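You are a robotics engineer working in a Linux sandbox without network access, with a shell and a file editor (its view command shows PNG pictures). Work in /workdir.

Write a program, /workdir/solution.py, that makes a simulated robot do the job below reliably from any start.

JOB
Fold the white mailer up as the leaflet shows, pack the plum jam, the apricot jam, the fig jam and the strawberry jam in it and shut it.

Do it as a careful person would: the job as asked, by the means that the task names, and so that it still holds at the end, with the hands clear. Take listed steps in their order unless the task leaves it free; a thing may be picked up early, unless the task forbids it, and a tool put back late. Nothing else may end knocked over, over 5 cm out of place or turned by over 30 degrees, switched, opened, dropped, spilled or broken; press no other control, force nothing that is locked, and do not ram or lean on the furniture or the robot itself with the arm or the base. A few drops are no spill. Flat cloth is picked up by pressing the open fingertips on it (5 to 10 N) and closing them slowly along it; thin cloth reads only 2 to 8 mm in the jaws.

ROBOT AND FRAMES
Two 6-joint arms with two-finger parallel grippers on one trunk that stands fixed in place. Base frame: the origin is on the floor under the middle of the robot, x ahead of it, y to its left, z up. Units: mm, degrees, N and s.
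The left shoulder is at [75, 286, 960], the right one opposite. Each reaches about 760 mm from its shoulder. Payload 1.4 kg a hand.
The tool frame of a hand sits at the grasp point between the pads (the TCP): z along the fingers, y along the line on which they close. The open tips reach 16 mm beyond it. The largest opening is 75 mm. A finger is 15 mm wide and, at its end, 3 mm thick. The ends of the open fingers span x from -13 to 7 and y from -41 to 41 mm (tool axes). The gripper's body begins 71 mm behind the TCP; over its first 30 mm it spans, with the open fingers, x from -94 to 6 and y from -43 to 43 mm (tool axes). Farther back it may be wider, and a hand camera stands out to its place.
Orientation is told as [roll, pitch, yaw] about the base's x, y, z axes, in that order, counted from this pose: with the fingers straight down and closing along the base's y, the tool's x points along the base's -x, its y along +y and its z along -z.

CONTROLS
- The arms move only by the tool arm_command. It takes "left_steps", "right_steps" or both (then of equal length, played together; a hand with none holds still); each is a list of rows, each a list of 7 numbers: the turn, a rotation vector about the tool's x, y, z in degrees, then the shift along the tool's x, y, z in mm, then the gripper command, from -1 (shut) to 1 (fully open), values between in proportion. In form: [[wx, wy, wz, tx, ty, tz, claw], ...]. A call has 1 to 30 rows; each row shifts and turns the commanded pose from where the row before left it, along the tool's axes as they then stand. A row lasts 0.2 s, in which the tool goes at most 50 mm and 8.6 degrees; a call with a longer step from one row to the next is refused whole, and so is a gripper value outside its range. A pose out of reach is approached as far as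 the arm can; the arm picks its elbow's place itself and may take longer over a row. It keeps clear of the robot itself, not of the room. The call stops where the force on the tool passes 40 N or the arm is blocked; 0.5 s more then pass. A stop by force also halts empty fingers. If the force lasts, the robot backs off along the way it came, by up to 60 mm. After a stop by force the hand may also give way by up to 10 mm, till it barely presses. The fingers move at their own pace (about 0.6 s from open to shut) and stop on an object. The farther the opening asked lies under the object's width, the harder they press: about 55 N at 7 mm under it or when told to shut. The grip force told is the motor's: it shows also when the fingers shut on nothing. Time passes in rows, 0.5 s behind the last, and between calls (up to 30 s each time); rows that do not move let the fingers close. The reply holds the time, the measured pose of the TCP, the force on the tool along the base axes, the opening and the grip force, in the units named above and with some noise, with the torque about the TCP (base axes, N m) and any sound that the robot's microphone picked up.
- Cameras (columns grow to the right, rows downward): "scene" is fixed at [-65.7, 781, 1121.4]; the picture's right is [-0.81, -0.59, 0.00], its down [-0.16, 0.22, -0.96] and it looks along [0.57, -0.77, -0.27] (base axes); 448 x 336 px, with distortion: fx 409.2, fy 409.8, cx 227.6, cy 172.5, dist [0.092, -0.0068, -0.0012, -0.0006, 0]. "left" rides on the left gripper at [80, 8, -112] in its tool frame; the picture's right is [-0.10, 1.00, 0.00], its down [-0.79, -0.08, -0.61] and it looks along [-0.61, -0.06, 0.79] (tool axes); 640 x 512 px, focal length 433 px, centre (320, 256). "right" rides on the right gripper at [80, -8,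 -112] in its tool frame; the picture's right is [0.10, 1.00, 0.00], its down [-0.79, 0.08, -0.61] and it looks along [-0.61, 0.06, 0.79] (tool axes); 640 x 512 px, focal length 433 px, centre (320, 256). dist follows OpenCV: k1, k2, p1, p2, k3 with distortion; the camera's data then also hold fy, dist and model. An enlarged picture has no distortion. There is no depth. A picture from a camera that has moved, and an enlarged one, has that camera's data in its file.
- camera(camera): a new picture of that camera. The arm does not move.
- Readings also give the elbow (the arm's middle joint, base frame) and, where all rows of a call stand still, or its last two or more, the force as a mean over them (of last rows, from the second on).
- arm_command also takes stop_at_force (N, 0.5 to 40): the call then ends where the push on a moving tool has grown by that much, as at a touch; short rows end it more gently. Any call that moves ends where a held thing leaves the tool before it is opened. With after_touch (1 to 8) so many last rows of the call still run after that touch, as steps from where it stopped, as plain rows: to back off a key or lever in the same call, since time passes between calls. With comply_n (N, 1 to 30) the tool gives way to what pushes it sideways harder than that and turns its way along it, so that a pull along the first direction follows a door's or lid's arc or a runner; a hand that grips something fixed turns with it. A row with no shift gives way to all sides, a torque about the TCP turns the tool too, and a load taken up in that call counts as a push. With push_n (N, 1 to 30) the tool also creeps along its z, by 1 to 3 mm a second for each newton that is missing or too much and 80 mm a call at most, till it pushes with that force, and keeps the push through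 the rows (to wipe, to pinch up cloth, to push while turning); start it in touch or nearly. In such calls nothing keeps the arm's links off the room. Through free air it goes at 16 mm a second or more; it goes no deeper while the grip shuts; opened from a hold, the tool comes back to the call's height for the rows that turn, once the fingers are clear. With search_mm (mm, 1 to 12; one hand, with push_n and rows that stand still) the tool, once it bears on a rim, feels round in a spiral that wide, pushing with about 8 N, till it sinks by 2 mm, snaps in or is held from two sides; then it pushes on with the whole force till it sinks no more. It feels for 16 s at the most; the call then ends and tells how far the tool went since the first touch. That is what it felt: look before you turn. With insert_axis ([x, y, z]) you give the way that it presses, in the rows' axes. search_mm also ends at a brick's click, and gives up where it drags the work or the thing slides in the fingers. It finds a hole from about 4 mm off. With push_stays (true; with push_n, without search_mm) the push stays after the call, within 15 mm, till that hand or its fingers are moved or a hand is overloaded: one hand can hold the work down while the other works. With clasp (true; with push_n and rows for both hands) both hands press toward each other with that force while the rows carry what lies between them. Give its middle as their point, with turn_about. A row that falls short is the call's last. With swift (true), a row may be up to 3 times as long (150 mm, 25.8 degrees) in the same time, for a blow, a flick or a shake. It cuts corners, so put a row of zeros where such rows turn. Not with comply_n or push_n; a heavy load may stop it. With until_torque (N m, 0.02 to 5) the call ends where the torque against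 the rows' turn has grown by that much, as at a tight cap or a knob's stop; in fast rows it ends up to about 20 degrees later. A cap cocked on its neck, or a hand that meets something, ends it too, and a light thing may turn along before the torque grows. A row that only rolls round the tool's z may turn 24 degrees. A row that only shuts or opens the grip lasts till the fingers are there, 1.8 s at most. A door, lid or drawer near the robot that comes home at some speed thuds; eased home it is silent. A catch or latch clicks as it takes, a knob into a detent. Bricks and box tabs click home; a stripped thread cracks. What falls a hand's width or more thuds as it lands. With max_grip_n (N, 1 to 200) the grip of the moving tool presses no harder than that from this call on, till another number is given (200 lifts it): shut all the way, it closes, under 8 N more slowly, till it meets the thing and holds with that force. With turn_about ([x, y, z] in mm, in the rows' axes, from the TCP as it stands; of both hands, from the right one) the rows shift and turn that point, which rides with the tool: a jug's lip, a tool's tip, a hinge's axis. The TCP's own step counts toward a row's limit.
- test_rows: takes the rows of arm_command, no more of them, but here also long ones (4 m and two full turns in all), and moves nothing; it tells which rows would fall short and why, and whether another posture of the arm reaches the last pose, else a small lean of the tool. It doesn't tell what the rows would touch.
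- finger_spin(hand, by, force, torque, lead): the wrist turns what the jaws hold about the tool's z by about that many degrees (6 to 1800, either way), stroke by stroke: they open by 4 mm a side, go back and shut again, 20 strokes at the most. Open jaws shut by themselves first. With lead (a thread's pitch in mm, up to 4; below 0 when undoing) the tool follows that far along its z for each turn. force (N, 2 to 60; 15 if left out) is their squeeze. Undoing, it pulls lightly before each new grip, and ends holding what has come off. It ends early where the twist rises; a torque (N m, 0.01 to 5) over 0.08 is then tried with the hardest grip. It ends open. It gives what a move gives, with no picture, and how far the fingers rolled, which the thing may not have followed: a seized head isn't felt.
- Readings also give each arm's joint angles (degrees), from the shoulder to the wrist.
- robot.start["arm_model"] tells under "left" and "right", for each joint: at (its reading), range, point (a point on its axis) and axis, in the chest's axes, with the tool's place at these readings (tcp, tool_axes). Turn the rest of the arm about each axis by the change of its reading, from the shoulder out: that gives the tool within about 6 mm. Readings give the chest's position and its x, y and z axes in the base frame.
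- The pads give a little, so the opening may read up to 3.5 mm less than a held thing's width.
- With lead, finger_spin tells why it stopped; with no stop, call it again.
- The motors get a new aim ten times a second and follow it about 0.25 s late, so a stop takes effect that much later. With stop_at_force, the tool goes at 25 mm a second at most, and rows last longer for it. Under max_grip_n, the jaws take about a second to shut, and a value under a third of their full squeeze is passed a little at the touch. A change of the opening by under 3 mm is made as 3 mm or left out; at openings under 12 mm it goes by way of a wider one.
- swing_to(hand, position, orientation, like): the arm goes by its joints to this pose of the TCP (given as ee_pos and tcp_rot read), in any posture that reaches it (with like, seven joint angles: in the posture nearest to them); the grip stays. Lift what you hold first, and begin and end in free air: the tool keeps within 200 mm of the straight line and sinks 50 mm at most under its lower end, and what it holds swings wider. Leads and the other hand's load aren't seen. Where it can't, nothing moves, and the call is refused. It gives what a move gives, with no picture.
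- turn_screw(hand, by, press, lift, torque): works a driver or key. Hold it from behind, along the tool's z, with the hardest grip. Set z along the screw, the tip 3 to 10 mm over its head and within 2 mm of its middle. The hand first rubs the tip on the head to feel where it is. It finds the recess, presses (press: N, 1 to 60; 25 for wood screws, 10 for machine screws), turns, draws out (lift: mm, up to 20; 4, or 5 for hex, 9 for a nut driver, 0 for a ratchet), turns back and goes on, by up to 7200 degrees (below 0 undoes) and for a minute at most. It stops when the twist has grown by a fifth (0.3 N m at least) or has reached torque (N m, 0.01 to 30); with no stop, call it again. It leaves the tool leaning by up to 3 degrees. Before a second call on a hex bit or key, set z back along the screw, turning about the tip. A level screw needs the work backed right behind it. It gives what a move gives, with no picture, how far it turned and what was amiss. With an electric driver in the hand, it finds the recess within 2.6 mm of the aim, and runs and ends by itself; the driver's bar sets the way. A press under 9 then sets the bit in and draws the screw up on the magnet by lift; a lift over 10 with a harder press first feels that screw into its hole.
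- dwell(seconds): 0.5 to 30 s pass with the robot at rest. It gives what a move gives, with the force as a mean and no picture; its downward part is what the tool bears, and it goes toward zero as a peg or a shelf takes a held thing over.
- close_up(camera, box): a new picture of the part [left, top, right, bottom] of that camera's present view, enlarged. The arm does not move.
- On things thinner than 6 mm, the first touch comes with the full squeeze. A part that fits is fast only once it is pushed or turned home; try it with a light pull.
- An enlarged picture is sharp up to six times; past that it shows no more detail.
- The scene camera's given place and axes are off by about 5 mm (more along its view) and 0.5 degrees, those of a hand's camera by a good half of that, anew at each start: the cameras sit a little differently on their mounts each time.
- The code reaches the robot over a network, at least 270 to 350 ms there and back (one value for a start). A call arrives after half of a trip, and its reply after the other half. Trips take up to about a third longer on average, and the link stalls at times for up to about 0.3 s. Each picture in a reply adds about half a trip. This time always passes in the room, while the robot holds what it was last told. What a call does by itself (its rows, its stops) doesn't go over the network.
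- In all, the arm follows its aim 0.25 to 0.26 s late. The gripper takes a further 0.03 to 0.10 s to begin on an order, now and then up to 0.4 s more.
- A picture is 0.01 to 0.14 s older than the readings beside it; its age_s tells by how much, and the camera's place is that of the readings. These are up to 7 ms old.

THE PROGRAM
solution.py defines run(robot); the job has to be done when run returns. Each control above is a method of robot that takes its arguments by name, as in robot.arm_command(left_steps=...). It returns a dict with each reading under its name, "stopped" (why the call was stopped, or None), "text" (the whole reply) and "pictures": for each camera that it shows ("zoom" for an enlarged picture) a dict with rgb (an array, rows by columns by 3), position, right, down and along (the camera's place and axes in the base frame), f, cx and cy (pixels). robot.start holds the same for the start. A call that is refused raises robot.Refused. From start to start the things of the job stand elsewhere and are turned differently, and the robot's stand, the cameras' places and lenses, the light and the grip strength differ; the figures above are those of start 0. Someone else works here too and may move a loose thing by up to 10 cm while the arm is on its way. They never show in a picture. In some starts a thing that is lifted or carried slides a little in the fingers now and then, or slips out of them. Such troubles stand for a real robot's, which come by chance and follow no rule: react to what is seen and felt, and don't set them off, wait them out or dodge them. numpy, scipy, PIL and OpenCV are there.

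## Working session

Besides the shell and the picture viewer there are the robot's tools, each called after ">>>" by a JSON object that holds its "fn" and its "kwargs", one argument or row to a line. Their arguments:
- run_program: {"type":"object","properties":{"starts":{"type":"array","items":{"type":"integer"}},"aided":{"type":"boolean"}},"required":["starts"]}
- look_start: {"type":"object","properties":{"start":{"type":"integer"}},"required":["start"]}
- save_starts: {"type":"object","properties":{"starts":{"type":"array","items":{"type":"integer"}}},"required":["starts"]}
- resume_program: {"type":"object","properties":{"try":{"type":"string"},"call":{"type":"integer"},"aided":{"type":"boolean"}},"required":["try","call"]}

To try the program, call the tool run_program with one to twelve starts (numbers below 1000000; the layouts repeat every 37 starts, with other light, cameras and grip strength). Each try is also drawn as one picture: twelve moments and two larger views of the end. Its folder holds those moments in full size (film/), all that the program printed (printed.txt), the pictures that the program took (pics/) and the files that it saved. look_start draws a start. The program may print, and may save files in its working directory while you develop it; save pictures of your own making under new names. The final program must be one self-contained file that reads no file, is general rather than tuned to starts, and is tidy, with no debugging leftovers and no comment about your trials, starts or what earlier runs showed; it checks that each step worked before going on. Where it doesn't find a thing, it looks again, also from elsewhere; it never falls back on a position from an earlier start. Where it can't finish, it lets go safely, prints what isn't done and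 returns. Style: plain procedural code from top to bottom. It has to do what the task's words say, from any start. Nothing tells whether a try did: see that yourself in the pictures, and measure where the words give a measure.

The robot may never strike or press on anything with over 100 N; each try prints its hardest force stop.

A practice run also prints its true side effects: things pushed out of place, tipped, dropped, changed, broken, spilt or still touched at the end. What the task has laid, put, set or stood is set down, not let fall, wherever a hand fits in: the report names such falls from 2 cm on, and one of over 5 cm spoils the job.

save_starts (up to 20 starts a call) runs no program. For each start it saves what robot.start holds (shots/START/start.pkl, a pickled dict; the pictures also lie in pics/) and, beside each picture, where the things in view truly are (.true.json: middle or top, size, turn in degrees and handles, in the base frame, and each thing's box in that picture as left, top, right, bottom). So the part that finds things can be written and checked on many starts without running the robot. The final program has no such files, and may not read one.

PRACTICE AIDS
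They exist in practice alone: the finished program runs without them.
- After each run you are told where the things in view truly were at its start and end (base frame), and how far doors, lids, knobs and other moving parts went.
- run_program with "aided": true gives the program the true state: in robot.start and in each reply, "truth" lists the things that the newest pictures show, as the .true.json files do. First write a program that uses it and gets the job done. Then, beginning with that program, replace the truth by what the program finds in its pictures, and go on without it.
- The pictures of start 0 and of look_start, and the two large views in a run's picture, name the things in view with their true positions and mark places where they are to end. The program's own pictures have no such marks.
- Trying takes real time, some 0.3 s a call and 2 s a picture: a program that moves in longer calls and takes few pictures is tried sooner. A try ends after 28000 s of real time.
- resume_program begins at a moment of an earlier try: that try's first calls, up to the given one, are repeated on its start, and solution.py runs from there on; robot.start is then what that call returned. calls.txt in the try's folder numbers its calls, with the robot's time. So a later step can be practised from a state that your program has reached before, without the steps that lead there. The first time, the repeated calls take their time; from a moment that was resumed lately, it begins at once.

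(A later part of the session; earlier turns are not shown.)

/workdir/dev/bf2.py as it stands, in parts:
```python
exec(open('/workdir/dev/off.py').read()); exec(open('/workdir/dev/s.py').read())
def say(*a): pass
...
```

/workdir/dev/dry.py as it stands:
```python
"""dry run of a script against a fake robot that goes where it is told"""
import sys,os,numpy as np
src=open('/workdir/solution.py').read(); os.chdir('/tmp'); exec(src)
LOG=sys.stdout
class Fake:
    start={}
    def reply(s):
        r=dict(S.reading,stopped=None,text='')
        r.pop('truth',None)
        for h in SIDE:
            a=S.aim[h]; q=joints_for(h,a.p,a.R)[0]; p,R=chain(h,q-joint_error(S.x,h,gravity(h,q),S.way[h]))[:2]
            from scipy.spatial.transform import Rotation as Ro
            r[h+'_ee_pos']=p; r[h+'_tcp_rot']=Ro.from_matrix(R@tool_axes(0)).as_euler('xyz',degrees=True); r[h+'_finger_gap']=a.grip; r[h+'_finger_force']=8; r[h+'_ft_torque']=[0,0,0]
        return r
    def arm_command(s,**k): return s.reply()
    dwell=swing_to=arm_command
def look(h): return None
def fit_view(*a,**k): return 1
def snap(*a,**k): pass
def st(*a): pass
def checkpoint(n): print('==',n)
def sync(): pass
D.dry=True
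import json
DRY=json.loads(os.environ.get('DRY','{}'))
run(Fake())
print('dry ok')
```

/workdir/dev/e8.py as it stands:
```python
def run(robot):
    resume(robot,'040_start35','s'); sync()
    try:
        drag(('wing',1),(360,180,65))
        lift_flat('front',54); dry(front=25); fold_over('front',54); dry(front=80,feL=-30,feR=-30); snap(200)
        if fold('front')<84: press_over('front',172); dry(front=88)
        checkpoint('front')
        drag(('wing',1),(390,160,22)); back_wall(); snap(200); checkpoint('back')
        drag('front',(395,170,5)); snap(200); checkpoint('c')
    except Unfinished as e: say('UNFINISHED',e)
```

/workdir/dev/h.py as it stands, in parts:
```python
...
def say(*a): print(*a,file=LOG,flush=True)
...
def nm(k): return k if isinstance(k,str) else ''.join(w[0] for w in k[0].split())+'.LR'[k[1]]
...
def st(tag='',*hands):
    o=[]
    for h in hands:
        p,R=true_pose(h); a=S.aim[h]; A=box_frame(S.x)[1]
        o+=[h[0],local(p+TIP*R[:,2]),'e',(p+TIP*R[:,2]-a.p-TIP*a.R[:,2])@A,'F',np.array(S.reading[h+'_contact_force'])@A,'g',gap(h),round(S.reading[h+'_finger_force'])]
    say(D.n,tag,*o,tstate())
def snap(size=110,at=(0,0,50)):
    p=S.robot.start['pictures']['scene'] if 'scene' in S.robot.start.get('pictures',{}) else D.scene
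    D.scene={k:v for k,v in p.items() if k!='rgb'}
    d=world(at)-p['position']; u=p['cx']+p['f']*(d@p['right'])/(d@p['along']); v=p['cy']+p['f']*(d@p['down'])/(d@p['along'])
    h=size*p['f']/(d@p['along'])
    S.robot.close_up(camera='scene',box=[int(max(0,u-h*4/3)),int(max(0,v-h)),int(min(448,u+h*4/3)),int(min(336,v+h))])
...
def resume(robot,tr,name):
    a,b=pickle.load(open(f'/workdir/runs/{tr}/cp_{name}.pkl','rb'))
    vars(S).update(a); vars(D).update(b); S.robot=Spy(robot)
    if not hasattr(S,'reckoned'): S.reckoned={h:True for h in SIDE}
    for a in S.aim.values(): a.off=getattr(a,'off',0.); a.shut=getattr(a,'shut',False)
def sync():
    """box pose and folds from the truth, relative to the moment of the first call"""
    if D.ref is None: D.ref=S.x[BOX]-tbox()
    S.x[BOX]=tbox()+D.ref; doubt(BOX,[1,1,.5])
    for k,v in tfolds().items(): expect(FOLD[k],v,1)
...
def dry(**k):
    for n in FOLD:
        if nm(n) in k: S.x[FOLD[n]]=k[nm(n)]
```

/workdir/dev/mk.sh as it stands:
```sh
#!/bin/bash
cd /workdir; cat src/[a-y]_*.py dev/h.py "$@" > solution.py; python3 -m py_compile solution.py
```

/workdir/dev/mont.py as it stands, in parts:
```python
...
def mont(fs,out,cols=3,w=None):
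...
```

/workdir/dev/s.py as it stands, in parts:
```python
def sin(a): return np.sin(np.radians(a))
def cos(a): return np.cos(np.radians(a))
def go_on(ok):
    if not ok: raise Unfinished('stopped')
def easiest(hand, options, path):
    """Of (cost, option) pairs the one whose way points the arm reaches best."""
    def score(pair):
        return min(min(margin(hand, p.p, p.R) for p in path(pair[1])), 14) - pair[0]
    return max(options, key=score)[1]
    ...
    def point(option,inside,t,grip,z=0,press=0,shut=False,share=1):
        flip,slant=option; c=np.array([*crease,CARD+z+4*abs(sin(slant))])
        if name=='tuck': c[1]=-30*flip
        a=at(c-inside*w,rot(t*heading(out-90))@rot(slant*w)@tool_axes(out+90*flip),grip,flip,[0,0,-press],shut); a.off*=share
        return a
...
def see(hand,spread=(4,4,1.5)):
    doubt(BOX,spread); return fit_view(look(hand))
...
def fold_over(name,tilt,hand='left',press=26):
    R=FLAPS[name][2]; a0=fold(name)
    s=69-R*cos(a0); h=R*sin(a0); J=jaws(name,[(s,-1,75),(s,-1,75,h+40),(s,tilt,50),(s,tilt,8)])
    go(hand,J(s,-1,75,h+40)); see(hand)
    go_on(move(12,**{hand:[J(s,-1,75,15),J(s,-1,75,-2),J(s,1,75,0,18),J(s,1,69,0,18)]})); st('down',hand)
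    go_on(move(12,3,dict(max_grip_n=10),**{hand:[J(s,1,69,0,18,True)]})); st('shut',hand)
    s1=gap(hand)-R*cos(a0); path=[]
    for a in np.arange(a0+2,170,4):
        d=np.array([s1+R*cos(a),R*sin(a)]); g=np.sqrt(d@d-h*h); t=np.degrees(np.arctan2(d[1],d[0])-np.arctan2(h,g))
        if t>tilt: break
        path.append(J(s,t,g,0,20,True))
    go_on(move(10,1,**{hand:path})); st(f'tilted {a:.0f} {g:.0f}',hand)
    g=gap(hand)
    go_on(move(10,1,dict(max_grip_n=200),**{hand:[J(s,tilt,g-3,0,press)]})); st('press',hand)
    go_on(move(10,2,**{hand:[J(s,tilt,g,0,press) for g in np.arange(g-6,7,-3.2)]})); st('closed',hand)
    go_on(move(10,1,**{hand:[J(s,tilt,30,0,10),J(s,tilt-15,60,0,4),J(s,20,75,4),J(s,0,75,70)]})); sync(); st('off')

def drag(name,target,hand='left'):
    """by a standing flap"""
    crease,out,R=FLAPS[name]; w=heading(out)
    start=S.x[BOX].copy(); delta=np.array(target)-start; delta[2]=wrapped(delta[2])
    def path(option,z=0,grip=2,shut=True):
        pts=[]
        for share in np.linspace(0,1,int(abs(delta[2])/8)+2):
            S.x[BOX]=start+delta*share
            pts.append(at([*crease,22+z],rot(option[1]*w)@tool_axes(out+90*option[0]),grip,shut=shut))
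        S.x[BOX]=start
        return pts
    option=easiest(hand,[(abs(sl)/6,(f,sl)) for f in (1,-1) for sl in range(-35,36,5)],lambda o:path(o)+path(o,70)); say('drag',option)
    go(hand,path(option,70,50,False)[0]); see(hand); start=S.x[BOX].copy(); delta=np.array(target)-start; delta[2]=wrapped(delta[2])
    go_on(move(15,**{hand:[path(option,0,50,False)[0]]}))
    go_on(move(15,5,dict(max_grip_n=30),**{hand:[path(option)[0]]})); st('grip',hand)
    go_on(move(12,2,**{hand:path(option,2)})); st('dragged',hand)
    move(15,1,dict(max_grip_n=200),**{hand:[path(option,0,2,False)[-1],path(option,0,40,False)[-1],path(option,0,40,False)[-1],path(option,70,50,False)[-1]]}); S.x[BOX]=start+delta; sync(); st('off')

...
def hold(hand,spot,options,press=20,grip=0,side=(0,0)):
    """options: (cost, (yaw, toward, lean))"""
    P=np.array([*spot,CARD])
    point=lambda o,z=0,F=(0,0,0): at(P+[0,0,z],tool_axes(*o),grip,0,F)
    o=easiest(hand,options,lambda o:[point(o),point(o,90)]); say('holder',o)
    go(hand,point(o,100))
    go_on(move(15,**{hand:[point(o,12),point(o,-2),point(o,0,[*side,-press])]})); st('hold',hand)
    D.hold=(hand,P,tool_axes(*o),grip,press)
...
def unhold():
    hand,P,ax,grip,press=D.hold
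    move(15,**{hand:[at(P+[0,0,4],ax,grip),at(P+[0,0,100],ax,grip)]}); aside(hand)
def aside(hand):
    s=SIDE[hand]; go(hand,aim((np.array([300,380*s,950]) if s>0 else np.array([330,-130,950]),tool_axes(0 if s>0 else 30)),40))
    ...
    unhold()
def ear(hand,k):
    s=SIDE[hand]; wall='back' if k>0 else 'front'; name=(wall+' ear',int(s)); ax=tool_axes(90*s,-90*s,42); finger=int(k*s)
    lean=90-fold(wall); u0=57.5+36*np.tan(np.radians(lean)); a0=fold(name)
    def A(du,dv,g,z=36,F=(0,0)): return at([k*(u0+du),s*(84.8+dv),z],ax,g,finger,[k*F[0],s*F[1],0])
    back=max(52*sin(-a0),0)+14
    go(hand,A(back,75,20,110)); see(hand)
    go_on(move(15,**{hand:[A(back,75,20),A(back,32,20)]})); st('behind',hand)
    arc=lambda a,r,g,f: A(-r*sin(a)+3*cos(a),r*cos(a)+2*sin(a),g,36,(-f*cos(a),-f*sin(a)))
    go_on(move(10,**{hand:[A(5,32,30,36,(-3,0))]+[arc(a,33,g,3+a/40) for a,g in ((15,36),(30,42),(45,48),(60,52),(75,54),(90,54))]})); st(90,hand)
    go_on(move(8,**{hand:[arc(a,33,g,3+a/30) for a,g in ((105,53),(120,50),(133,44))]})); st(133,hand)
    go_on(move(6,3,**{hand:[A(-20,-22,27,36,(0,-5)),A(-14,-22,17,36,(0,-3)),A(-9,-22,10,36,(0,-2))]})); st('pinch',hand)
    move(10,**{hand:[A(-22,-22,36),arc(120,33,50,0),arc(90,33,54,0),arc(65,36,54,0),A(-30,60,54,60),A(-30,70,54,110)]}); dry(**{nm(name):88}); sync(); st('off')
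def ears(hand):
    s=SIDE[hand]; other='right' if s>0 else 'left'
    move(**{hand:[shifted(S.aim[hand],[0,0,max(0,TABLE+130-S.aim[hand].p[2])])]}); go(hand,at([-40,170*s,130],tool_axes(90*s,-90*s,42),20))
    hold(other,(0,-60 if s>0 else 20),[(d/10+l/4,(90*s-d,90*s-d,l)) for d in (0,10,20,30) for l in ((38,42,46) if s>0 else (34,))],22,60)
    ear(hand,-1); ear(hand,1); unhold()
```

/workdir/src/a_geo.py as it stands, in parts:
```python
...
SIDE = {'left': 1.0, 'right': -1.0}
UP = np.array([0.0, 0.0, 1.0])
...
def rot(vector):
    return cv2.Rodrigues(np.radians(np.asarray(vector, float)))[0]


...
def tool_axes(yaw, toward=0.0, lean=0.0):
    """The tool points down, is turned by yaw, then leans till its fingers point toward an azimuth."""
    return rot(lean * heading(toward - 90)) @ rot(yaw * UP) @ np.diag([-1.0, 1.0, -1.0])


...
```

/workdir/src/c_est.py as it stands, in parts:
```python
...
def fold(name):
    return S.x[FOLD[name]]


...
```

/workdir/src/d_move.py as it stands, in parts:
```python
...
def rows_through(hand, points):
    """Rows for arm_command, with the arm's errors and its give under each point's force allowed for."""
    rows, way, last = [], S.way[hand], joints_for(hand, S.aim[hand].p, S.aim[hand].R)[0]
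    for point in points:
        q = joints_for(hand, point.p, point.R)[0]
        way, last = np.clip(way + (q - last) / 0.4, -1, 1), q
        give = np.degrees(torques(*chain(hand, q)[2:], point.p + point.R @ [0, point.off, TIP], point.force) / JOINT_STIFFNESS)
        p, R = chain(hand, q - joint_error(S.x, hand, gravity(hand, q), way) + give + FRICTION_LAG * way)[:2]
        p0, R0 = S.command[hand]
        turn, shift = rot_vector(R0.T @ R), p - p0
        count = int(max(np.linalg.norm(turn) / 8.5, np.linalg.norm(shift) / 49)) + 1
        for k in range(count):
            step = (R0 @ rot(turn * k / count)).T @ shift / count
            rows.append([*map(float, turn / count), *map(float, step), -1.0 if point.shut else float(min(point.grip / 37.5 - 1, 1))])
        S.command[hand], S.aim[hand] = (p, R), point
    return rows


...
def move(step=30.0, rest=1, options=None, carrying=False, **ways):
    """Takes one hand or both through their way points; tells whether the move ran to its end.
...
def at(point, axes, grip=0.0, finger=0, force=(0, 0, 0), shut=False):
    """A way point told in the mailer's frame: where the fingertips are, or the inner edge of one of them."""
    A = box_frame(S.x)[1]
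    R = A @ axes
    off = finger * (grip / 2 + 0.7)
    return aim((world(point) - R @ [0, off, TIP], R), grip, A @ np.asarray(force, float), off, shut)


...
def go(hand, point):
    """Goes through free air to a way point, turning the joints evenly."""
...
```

View /workdir/pics/m.png

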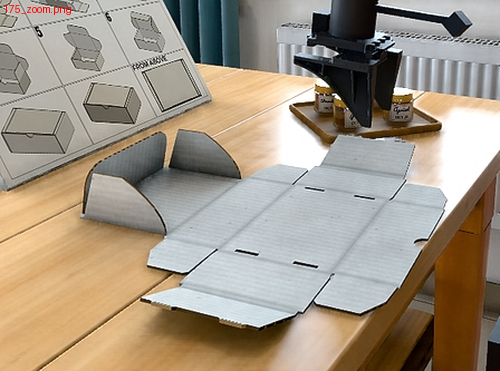

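```bash
cd /workdir; python3 - <<'E'
s=open('dev/s.py').read()
a=s.index("    go_on(move(12,**{hand:[J(s,-1,75,15)"); b=s.index("def drag")
s=s[:a]+'''    path=[]
    for a in np.arange(a0+2,170,4):
        d=np.array([s+R*cos(a),R*sin(a)]); g=np.sqrt(d@d-h*h); t=np.degrees(np.arctan2(d[1],d[0])-np.arctan2(h,g))
        if t>tilt: break
        path.append(J(s,t,g-4,0,20))
    go_on(move(12,0,dict(max_grip_n=10),**{hand:[J(s,-1,75,15),J(s,-1,75,-2),J(s,1,75,0,18),J(s,1,66,0,18),J(s,1,66,0,18)]+path})); st(f'tilted {a:.0f} {g:.0f}',hand)
    go_on(move(10,3,dict(max_grip_n=200),**{hand:[J(s,tilt,g,0,press) for g in np.linspace(g-6,7,12)]})); st('closed',hand)
    go_on(move(10,1,**{hand:[J(s,tilt,30,0,10),J(s,tilt-15,60,0,4),J(s,20,75,4),J(s,0,75,70)]})); sync(); st('off')

'''+s[b:]
open('dev/s.py','w').write(s)
s=open('src/d_move.py').read()
s=s.replace("float(min(point.grip / 37.5 - 1, 1))","float(np.clip(point.grip / 37.5 - 1, -1, 1))")
open('src/d_move.py','w').write(s)
E
dev/mk.sh dev/s.py dev/e8.py; python3 dev/dry.py | tail -1
cat > dev/last.sh <<'E'
#!/bin/bash
# last.sh [cols w hide-regex]: log of the newest run, montage of its own close-ups
cd /workdir; R=$(ls -dt runs/* | head -1); echo $R; sed -E "s/ (${3:-none})=-?[0-9]+\??//g; s/hand in box moved//" $R/log.txt | cut -c1-200; tail -3 $R/printed.txt | cut -c1-200
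N=$(grep -c '^snap' $R/snaps.txt 2>/dev/null); [ "${N:-0}" -gt 0 ] && python3 dev/mont.py ${1:-4} ${2:-400} $(ls $R/pics/*zoom*.png | tail -$N)
E
sed -i "s/^def snap(size=110,at=(0,0,50)):/def snap(size=110,at=(0,0,50)):\n    print('snap',file=open('snaps.txt','a'))/" dev/h.py; dev/mk.sh dev/s.py dev/e8.py
```

```text
dry ok
```

>>> {"fn": "resume_program", "kwargs": {
  "try": "040_start35",
  "call": 131,
  "aided": true
}}

```text
start 35: the program ran to its end; ended at 587 s after 56 calls; force stops 0; side effects: none; picture: runs/043_start35/film.png
truly, at the start (base frame, mm): white mailer middle [388.0, 149.0, 771.0], turned -86.0 degrees; plum jam middle [497.0, -108.0, 799.0], turned -120.0 degrees; white mailer inside top [392.0, 149.0, 773.0], turned -86.0 degrees; apricot jam middle [443.0, -167.0, 799.0], turned -144.0 degrees; fig jam middle [502.0, -221.0, 799.0], turned -120.0 degrees; strawberry jam middle [556.0, -162.0, 799.0], turned -144.0 degrees; white mailer front wall middle [300.0, 142.0, 771.0], turned to 0.0 degrees (shut 90.0, open 0.0); white mailer right front ear middle [309.0, 32.0, 771.0], turned to -0.0 degrees (shut 90.0, open 0.0); white mailer right inner wall middle [402.0, -40.0, 771.0], turned to 0.0 degrees (shut 90.0, open 0.0); white mailer right wall top middle [400.0, -6.0, 771.0], turned to 0.0 degrees (shut 90.0, open 0.0); white mailer right outer wall middle [397.0, 29.0, 771.0], turned to -0.0 degrees (shut 90.0, open 0.0); jam tray middle [499.0, -164.0, 776.0], turned -132.0 degrees; white mailer left front ear middle [293.0, 252.0, 771.0], turned to -0.0 degrees (shut 90.0, open 0.0); white mailer left outer wall middle [379.0, 268.0, 771.0], turned to -0.0 degrees (shut 90.0, open 0.0); white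 mailer back wall middle [477.0, 155.0, 771.0], turned to -0.0 degrees (shut 90.0, open 0.0); white mailer right back ear middle [484.0, 45.0, 771.0], turned to 0.0 degrees (shut 90.0, open 0.0)
truly, at the end (base frame, mm): white mailer middle [392.0, 160.0, 771.0], turned -86.0 degrees; plum jam middle [497.0, -108.0, 799.0], turned -120.0 degrees; white mailer inside top [396.0, 160.0, 773.0], turned -86.0 degrees; apricot jam middle [443.0, -167.0, 799.0], turned -144.0 degrees; fig jam middle [502.0, -221.0, 799.0], turned -120.0 degrees; strawberry jam middle [556.0, -162.0, 799.0], turned -144.0 degrees; white mailer front wall middle [331.0, 156.0, 802.0], turned to 82.8 degrees (shut 90.0, open 0.0); white mailer right front ear middle [336.0, 45.0, 801.0], turned to -6.2 degrees (shut 90.0, open 0.0); white mailer back wall middle [453.0, 164.0, 803.0], turned to 83.6 degrees (shut 90.0, open 0.0); white mailer left front ear middle [320.0, 265.0, 801.0], turned to -6.2 degrees (shut 90.0, open 0.0); white mailer right outer wall middle [401.0, 40.0, 772.0], turned to 0.4 degrees (shut 90.0, open 0.0); white mailer right back ear middle [477.0, 61.0, 800.0], turned to -40.6 degrees (shut 90.0, open 0.0); white mailer right wall top middle [403.0, 6.0, 772.0], turned to 0.0 degrees (shut 90.0, open 0.0); white mailer right lid wing middle [513.0, 92.0, 867.0], turned to 91.5 degrees (shut 90.0, open 0.0); white mailer lid middle [511.0, 168.0, 844.0], turned to -72.9 degrees (shut 90.0, open 0.0); white mailer left outer wall middle [384.0, 280.0, 772.0], turned to 0.0 degrees (shut 90.0, open 0.0)
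truly, parts that move: white mailer front wall turns from 90 (shut) to 0 (open) degrees: 0 at the start, 0 to 145.9 on the way, 82.8 at the end; white mailer right front ear turns from 90 (shut) to 0 (open) degrees: -0 at the start, -19.6 to 0.7 on the way, -6.2 at the end; white mailer right inner wall turns from 90 (shut) to 0 (open) degrees: 0 at the start, 0 to 21.3 on the way, 21 at the end; white mailer right wall top turns from 90 (shut) to 0 (open) degrees: 0 at the start, -0.1 to 0.1 on the way, 0 at the end; white mailer right outer wall turns from 90 (shut) to 0 (open) degrees: -0 at the start, -0 to 0.5 on the way, 0.4 at the end; white mailer left front ear turns from 90 (shut) to 0 (open) degrees: -0 at the start, -19.6 to 0.8 on the way, -6.2 at the end; white mailer left outer wall turns from 90 (shut) to 0 (open) degrees: -0 at the start, -0.7 to 0.1 on the way, 0 at the end; white mailer back wall turns from 90 (shut) to 0 (open) degrees: -0 at the start, -0 to 159.3 on the way, 83.6 at the end
```

```bash
cd /workdir; dev/last.sh 3 450 'iR|iL|wL|wR|tuck'
```

```text
runs/043_start35
drag (-1, -20)
133 fit l 0.81  [-2.4 -2.4  1.5] box [405.4 195.2   4.7] true [402. 190.   4.]
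135 grip l [185.5  76.5  20.5] e [-0.5 -0.2 -1.5] F [ 2.1 -0.1  3.3] g 2.2 15 B[402. 189.   4.]
137 dragged l [-19.1 189.1  22.3] e [ 2.   0.9 -1.7] F [ 1.5 -0.1 -1.2] g 2.2 31 B[360. 171.  64.]
138 off B[361. 171.  64.]
front option (1, 0)
140 fit l 0.92  [ 1.4 -5.8  0.3] box [360.4 177.7  63.9] true [361. 171.  64.]
141 down l [-92.8 -27.   -1.6] e [-7.9  3.  -1.8] F [-3.8 -2.  20.1] g 68.6 0 B[361. 171.  64.]
  try -2.6 16 68.6 59.9
142 13 l [-88.5 -26.9   6.4] e [-3.8  3.1 -3.3] F [-2.9  1.3 12.8] g 59.9 11 front=14 B[361. 171.  64.]
143 top l [-74.7 -26.5  22.4] e [ 2.8  3.5 -5.5] F [-1.2 -0.3 18.5] g 59.1 10 front=55 B[361. 171.  64.]
144 off front=26 B[363. 171.  64.]
front option (1, 0)
146 fit l 0.94  [-0.5  0.2 -0.8] box [362.2 178.7  64. ] true [363. 171.  64.]
148 tilted 91 58 l [-64.9 -28.2  20.3] e [-2.4  1.8 -4.5] F [-5.9  1.6 16. ] g 54.6 7 front=77 B[365. 177.  65.]
149 closed l [-43.4 -26.7  -1.1] e [ 4.2  3.3 -7.3] F [-1.3  0.  25.8] g 5.3 0 front=139 feR=-9 feL=-9 B[366. 177.  64.]
150 off front=74 B[365. 175.  64.]
front option (1, 0)
153 fit l 0.65  [ 3.6 -2.  -0.8] box [359.8 180.1  64.9] true [365. 175.  64.]
154 down 57 l [-38.9 -28.1   0.6] e [-0.4  1.9 -4.2] F [-0.2 -2.1 12.9] g 75.0 0 front=74 B[365. 175.  64.]
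155 half l [-15.4 -29.2  10. ] e [ 0.2  0.8 -6.3] F [-2.8  0.  19.4] g 38.1 0 front=132 B[364. 174.  64.]
156 peak l [-14.1 -29.7   9.1] e [-10.4   0.3   2.3] F [-2.3 -1.7 22.5] g 11.2 10 front=146 feR=-20 feL=-20 B[368. 181.  65.]
157 off front=83 feR=-6 feL=-6 B[368. 181.  65.]
== checkpoint front call 157
drag (-1, -10)
159 fit l 0.87  [-5.3  2.6  0.5] box [365.1 189.6  65.3] true [368. 181.  65.]
161 grip l [186.3  78.1  18.1] e [ 0.3  1.4 -3.9] F [-1.2  1.3 -0.5] g 2.8 11 front=83? feR=-6? feL=-6? B[367. 181.  65.]
162 dragged l [ 171.4 -106.9   24.5] e [-0.2 -0.3  0.5] F [-1.9  2.1 -0.3] g 2.2 31 front=83? feR=-6? feL=-6? B[391. 151.  22.] tilt2 z775.0
163 off front=83? feR=-6? feL=-6? B[388. 151.  22.]
slant 10
165 fit l 0.95  [-4.2  2.2  0.2] box [389.1 159.4  22. ] true [388. 151.  22.]
holder (0, 0, 30)
169 hold r [-34.3   3.8  -6.1] e [-11.3  -4.2  -8.9] F [-2.9 -2.5 24.9] g 69.7 0 front=80 feR=-6 feL=-6 B[389. 151.  22.]
171 grip l [180.8  77.3  28.9] e [-1.2 -0.1 -0.4] F [-0.3  0.   1.9] g 2.2 50 front=80 feR=-6 feL=-6 B[389. 151.  22.]
172 (60, 35, -5, 0) l [126.2  97.3 104.1] e [-1.8  0.8 -3.3] F [ 6.3 -2.8 -5.4] g 2.2 50 front=80 feR=-6 feL=-6 back=52 lid=-14 B[389. 151.  22.]
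173 (120, 32, -8, -8) l [ 73.8  99.7 110. ] e [6.1 3.2 4.6] F [ 2.6  9.1 17.1] g 2.2 49 front=80 feR=-6 feL=-6 back=95 lid=-54 B[389. 152.  22.]
174 (160, 36, -2, -15) l [ 34.9 101.1  73.4] e [-1.6  4.6 -1.7] F [ 1.1  6.9 19.7] g 2.2 50 front=80 feR=-6? feL=-6 back=150 beL=-38 lid=-117 B[389. 152.  22.]
175 held l [ 34.9 101.1  73.4] e [-1.6  4.6 -1.7] F [ 1.1  6.9 19.7] g 2.2 50 front=80 feR=-6? feL=-6 back=159 beL=-72 lid=-127 B[389. 152.  22.]
176 back l [109.3  79.2 108.1] e [-2.5  1.8 -1.7] F [-1.4  0.6 -5.3] g 2.2 50 front=80 feR=-6 feL=-6 back=90 beL=-40 lid=-73 B[391. 152.  22.]
177 off l [ 83.5  82.9 172.1] e [-4.4  3.7 -1.5] F [ 1.2 -0.4 -0.7] g 40.0 0 front=80 feR=-6 feL=-6 back=87 beL=-40 lid=-73 B[391. 152.  22.]
== checkpoint back call 180
drag (1, 0)
182 fit l 0.61  [ 2.8 -2.3 -0.4] box [389.5 161.5  21.5] true [391. 152.  22.]
184 grip l [-60.5 -30.1  21.8] e [-3.  -0.1 -0.2] F [-0.8  0.9 -0.4] g 2.2 30 front=89 feR=-6 feL=-6 back=85 beR=-41 beL=-40? lid=-73 B[389. 149.  20.]
185 dragged l [-58.8  -5.1  23.8] e [-3.4  1.4 -0.2] F [ 1.4 -1.3 -1.1] g 2.2 31 front=88 feR=-6 feL=-6 back=84 beR=-41 beL=-40? lid=-73 B[392. 160.   4.] tilt1 z773.0
186 off front=83 feR=-6 feL=-6 back=84 beR=-41 beL=-40? lid=-73 B[392. 160.   4.]
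== checkpoint c call 187
```

View /workdir/pics/m.png

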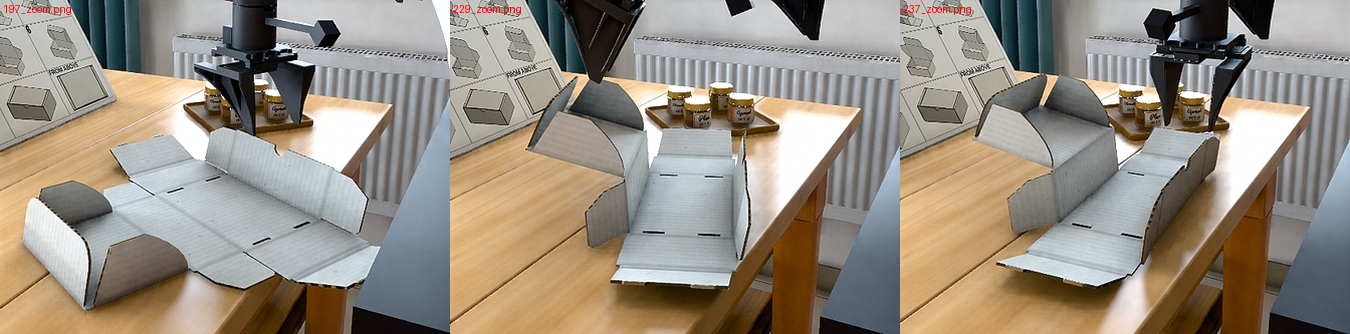

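```bash
cd /workdir; python3 - <<'E'
s=open('dev/s.py').read()
a=s.index("def ear(")
s=s[:a]+'''def ear(hand,k):
    s=SIDE[hand]; wall='back' if k>0 else 'front'; name=(wall+' ear',int(s))
    u0=57.5+33*np.tan(np.radians(90-fold(wall))); a0=fold(name); back=max(52*sin(-a0),0)+14
    def point(o,du,dv,g,z=33,F=(0,0)):
        flip,yaw,roll,lean=o
        return at([k*(u0+du),s*(84.8+dv),z],tool_axes(90*s*flip+yaw,-90*s+yaw,lean)@rot(roll*UP),g,int(k*s*flip),[k*F[0],s*F[1],0])
    options=[(abs(y)/4+abs(r)/4+abs(l-44)/3,(f,y,r,l)) for f in ((1,) if k>0 else (-1,)) for y in range(-15,16,5) for r in (-10,-5,0,5,10) for l in (40,44,48)]
    o=easiest(hand,options,lambda o:[point(o,back,75,20,70),point(o,back,32,20),point(o,-33,2,54),point(o,-9,-22,10),point(o,-30,70,54,70)]); say(nm(name),o)
    A=lambda *a: point(o,*a)
    go(hand,A(-30,80,54,100)); see(hand)
    go_on(move(15,**{hand:[A(back,80,20,70),A(back,70,20),A(back,32,20)]})); st('behind',hand)
    arc=lambda a,r,g,f: A(-r*sin(a)+3*cos(a),r*cos(a)+2*sin(a),g,33,(-f*cos(a),-f*sin(a)))
    go_on(move(10,**{hand:[A(5,32,30,33,(-3,0))]+[arc(a,33,g,3+a/40) for a,g in ((15,36),(30,42),(45,48),(60,52),(75,54),(90,54))]})); st(90,hand)
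    go_on(move(8,**{hand:[arc(a,33,g,3+a/30) for a,g in ((105,53),(120,50),(133,44))]})); st(133,hand)
    go_on(move(6,3,**{hand:[A(-20,-22,27,33,(0,-5)),A(-14,-22,17,33,(0,-3)),A(-9,-22,10,33,(0,-2))]})); st('pinch',hand)
    move(10,**{hand:[A(-22,-22,36),arc(120,33,50,0),arc(90,33,54,0),arc(65,36,54,0),A(-30,60,54,50),A(-30,80,54,100)]}); dry(**{nm(name):88}); sync(); st('off')
def ears(hand):
    s=SIDE[hand]; other='right' if s>0 else 'left'
    aside(hand)
    hold(other,(-16,-22*s),[((l-26)/4,(0,0,l)) for l in (26,30,34,38,42)],22,70)
    ear(hand,-1); ear(hand,1); aside(hand); unhold()
'''
open('dev/s.py','w').write(s)
E
cat > dev/e8.py <<'E'
def run(robot):
    resume(robot,'043_start35','c'); sync()
    try:
        ears('left'); snap(130); checkpoint('earsL'); ears('right'); snap(130); checkpoint('ears')
    except Unfinished as e: say('UNFINISHED',e)
E
dev/mk.sh dev/s.py dev/e8.py; python3 dev/dry.py
```

```text
holder (0, 0, 30)
feL (-1, 15, 0, 44)
beL (1, 5, 0, 44)
   near 200 {'l body-iL': 4}
   near 201 {'l body-iL': 4}
   near 203 {'l body-iL': 4}
== earsL
holder (0, 0, 26)
feR (-1, 0, 0, 44)
beR (1, 10, -5, 44)
   near 220 {'r body-iR': 3}
   near 222 {'r body-iR': 4}
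== ears
dry ok
```

>>> {"fn": "resume_program", "kwargs": {
  "try": "043_start35",
  "call": 187,
  "aided": true
}}

```text
start 35: the program ran to its end; ended at 613 s after 8 calls; force stops 0; side effects: jam box is still touched; jam box left front ear is still touched; picture: runs/044_start35/film.png
truly, at the start (base frame, mm): white mailer middle [388.0, 149.0, 771.0], turned -86.0 degrees; plum jam middle [497.0, -108.0, 799.0], turned -120.0 degrees; white mailer inside top [392.0, 149.0, 773.0], turned -86.0 degrees; apricot jam middle [443.0, -167.0, 799.0], turned -144.0 degrees; fig jam middle [502.0, -221.0, 799.0], turned -120.0 degrees; strawberry jam middle [556.0, -162.0, 799.0], turned -144.0 degrees; white mailer front wall middle [300.0, 142.0, 771.0], turned to 0.0 degrees (shut 90.0, open 0.0); white mailer right front ear middle [309.0, 32.0, 771.0], turned to -0.0 degrees (shut 90.0, open 0.0); white mailer right inner wall middle [402.0, -40.0, 771.0], turned to 0.0 degrees (shut 90.0, open 0.0); white mailer right wall top middle [400.0, -6.0, 771.0], turned to 0.0 degrees (shut 90.0, open 0.0); white mailer right outer wall middle [397.0, 29.0, 771.0], turned to -0.0 degrees (shut 90.0, open 0.0); jam tray middle [499.0, -164.0, 776.0], turned -132.0 degrees; white mailer left front ear middle [293.0, 252.0, 771.0], turned to -0.0 degrees (shut 90.0, open 0.0); white mailer left outer wall middle [379.0, 268.0, 771.0], turned to -0.0 degrees (shut 90.0, open 0.0); white mailer back wall middle [477.0, 155.0, 771.0], turned to -0.0 degrees (shut 90.0, open 0.0); white mailer right back ear middle [484.0, 45.0, 771.0], turned to 0.0 degrees (shut 90.0, open 0.0)
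truly, at the end (base frame, mm): white mailer middle [392.0, 160.0, 771.0], turned -86.0 degrees; plum jam middle [497.0, -108.0, 799.0], turned -120.0 degrees; white mailer inside top [396.0, 160.0, 773.0], turned -86.0 degrees; apricot jam middle [443.0, -167.0, 799.0], turned -144.0 degrees; fig jam middle [502.0, -221.0, 799.0], turned -120.0 degrees; strawberry jam middle [556.0, -162.0, 799.0], turned -144.0 degrees; white mailer left front ear middle [341.0, 225.0, 806.0], turned to 130.7 degrees (shut 90.0, open 0.0); white mailer front wall middle [326.0, 156.0, 801.0], turned to 74.2 degrees (shut 90.0, open 0.0); white mailer back wall middle [453.0, 164.0, 803.0], turned to 83.5 degrees (shut 90.0, open 0.0); white mailer left outer wall middle [384.0, 280.0, 771.0], turned to 0.0 degrees (shut 90.0, open 0.0); white mailer right front ear middle [332.0, 45.0, 800.0], turned to -6.2 degrees (shut 90.0, open 0.0); white mailer right outer wall middle [401.0, 40.0, 772.0], turned to 0.4 degrees (shut 90.0, open 0.0); white mailer left wall top middle [381.0, 315.0, 772.0], turned to -0.0 degrees (shut 90.0, open 0.0); white mailer left inner wall middle [379.0, 347.0, 783.0], turned to 20.8 degrees (shut 90.0, open 0.0); white mailer right wall top middle [403.0, 6.0, 772.0], turned to 0.0 degrees (shut 90.0, open 0.0); white mailer left back ear middle [462.0, 270.0, 800.0], turned to -40.4 degrees (shut 90.0, open 0.0)
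truly, parts that move: white mailer front wall turns from 90 (shut) to 0 (open) degrees: 0 at the start, 0 to 145.9 on the way, 74.2 at the end; white mailer right front ear turns from 90 (shut) to 0 (open) degrees: -0 at the start, -19.6 to 0.7 on the way, -6.2 at the end; white mailer right inner wall turns from 90 (shut) to 0 (open) degrees: 0 at the start, 0 to 21.3 on the way, 21 at the end; white mailer right wall top turns from 90 (shut) to 0 (open) degrees: 0 at the start, -0.1 to 0.1 on the way, 0 at the end; white mailer right outer wall turns from 90 (shut) to 0 (open) degrees: -0 at the start, -0 to 0.5 on the way, 0.4 at the end; white mailer left front ear turns from 90 (shut) to 0 (open) degrees: -0 at the start, -19.6 to 130.7 on the way, 130.7 at the end; white mailer left outer wall turns from 90 (shut) to 0 (open) degrees: -0 at the start, -0.7 to 0.1 on the way, 0 at the end; white mailer back wall turns from 90 (shut) to 0 (open) degrees: -0 at the start, -0 to 159.3 on the way, 83.5 at the end
```

```bash
cd /workdir; dev/last.sh 2 500 'wL|wR|tuck|lid'
```

```text
runs/044_start35
holder (0, 0, 30)
190 hold r [-23.8 -27.   -5.3] e [-7.8 -5.  -8.1] F [-1.3 -2.3 23.3] g 69.7 0 front=83 feR=-6 iR=21? feL=-6 back=84 beR=-41 beL=-40 iL=21? B[392. 160.   4.]
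feL (-1, 15, 0, 44)
192 fit l 0.35  [4.6 6.4 1.4] box [396.4 167.1   6.4] true [392. 160.   4.]
193 behind l [-94.2 114.   27.3] e [-2.6 -0.  -5.7] F [1.3 1.7 0.1] g 20.2 0 front=83 feR=-6 iR=21? feL=-6 back=84 beR=-41 beL=-40? iL=21 B[392. 160.   4.]
194 90 l [-55.7  74.9  33.7] e [-0.3 -4.8  0.7] F [0.4 1.7 0.4] g 54.6 1 front=79 feR=-6 iR=21? feL=106 back=84 beR=-41 beL=-40 iL=21 B[392. 160.   4.]
   !! 195 left hand out of reach, approached as far as the arm can: row 3 (row 3: the arm would meet
UNFINISHED stopped
```

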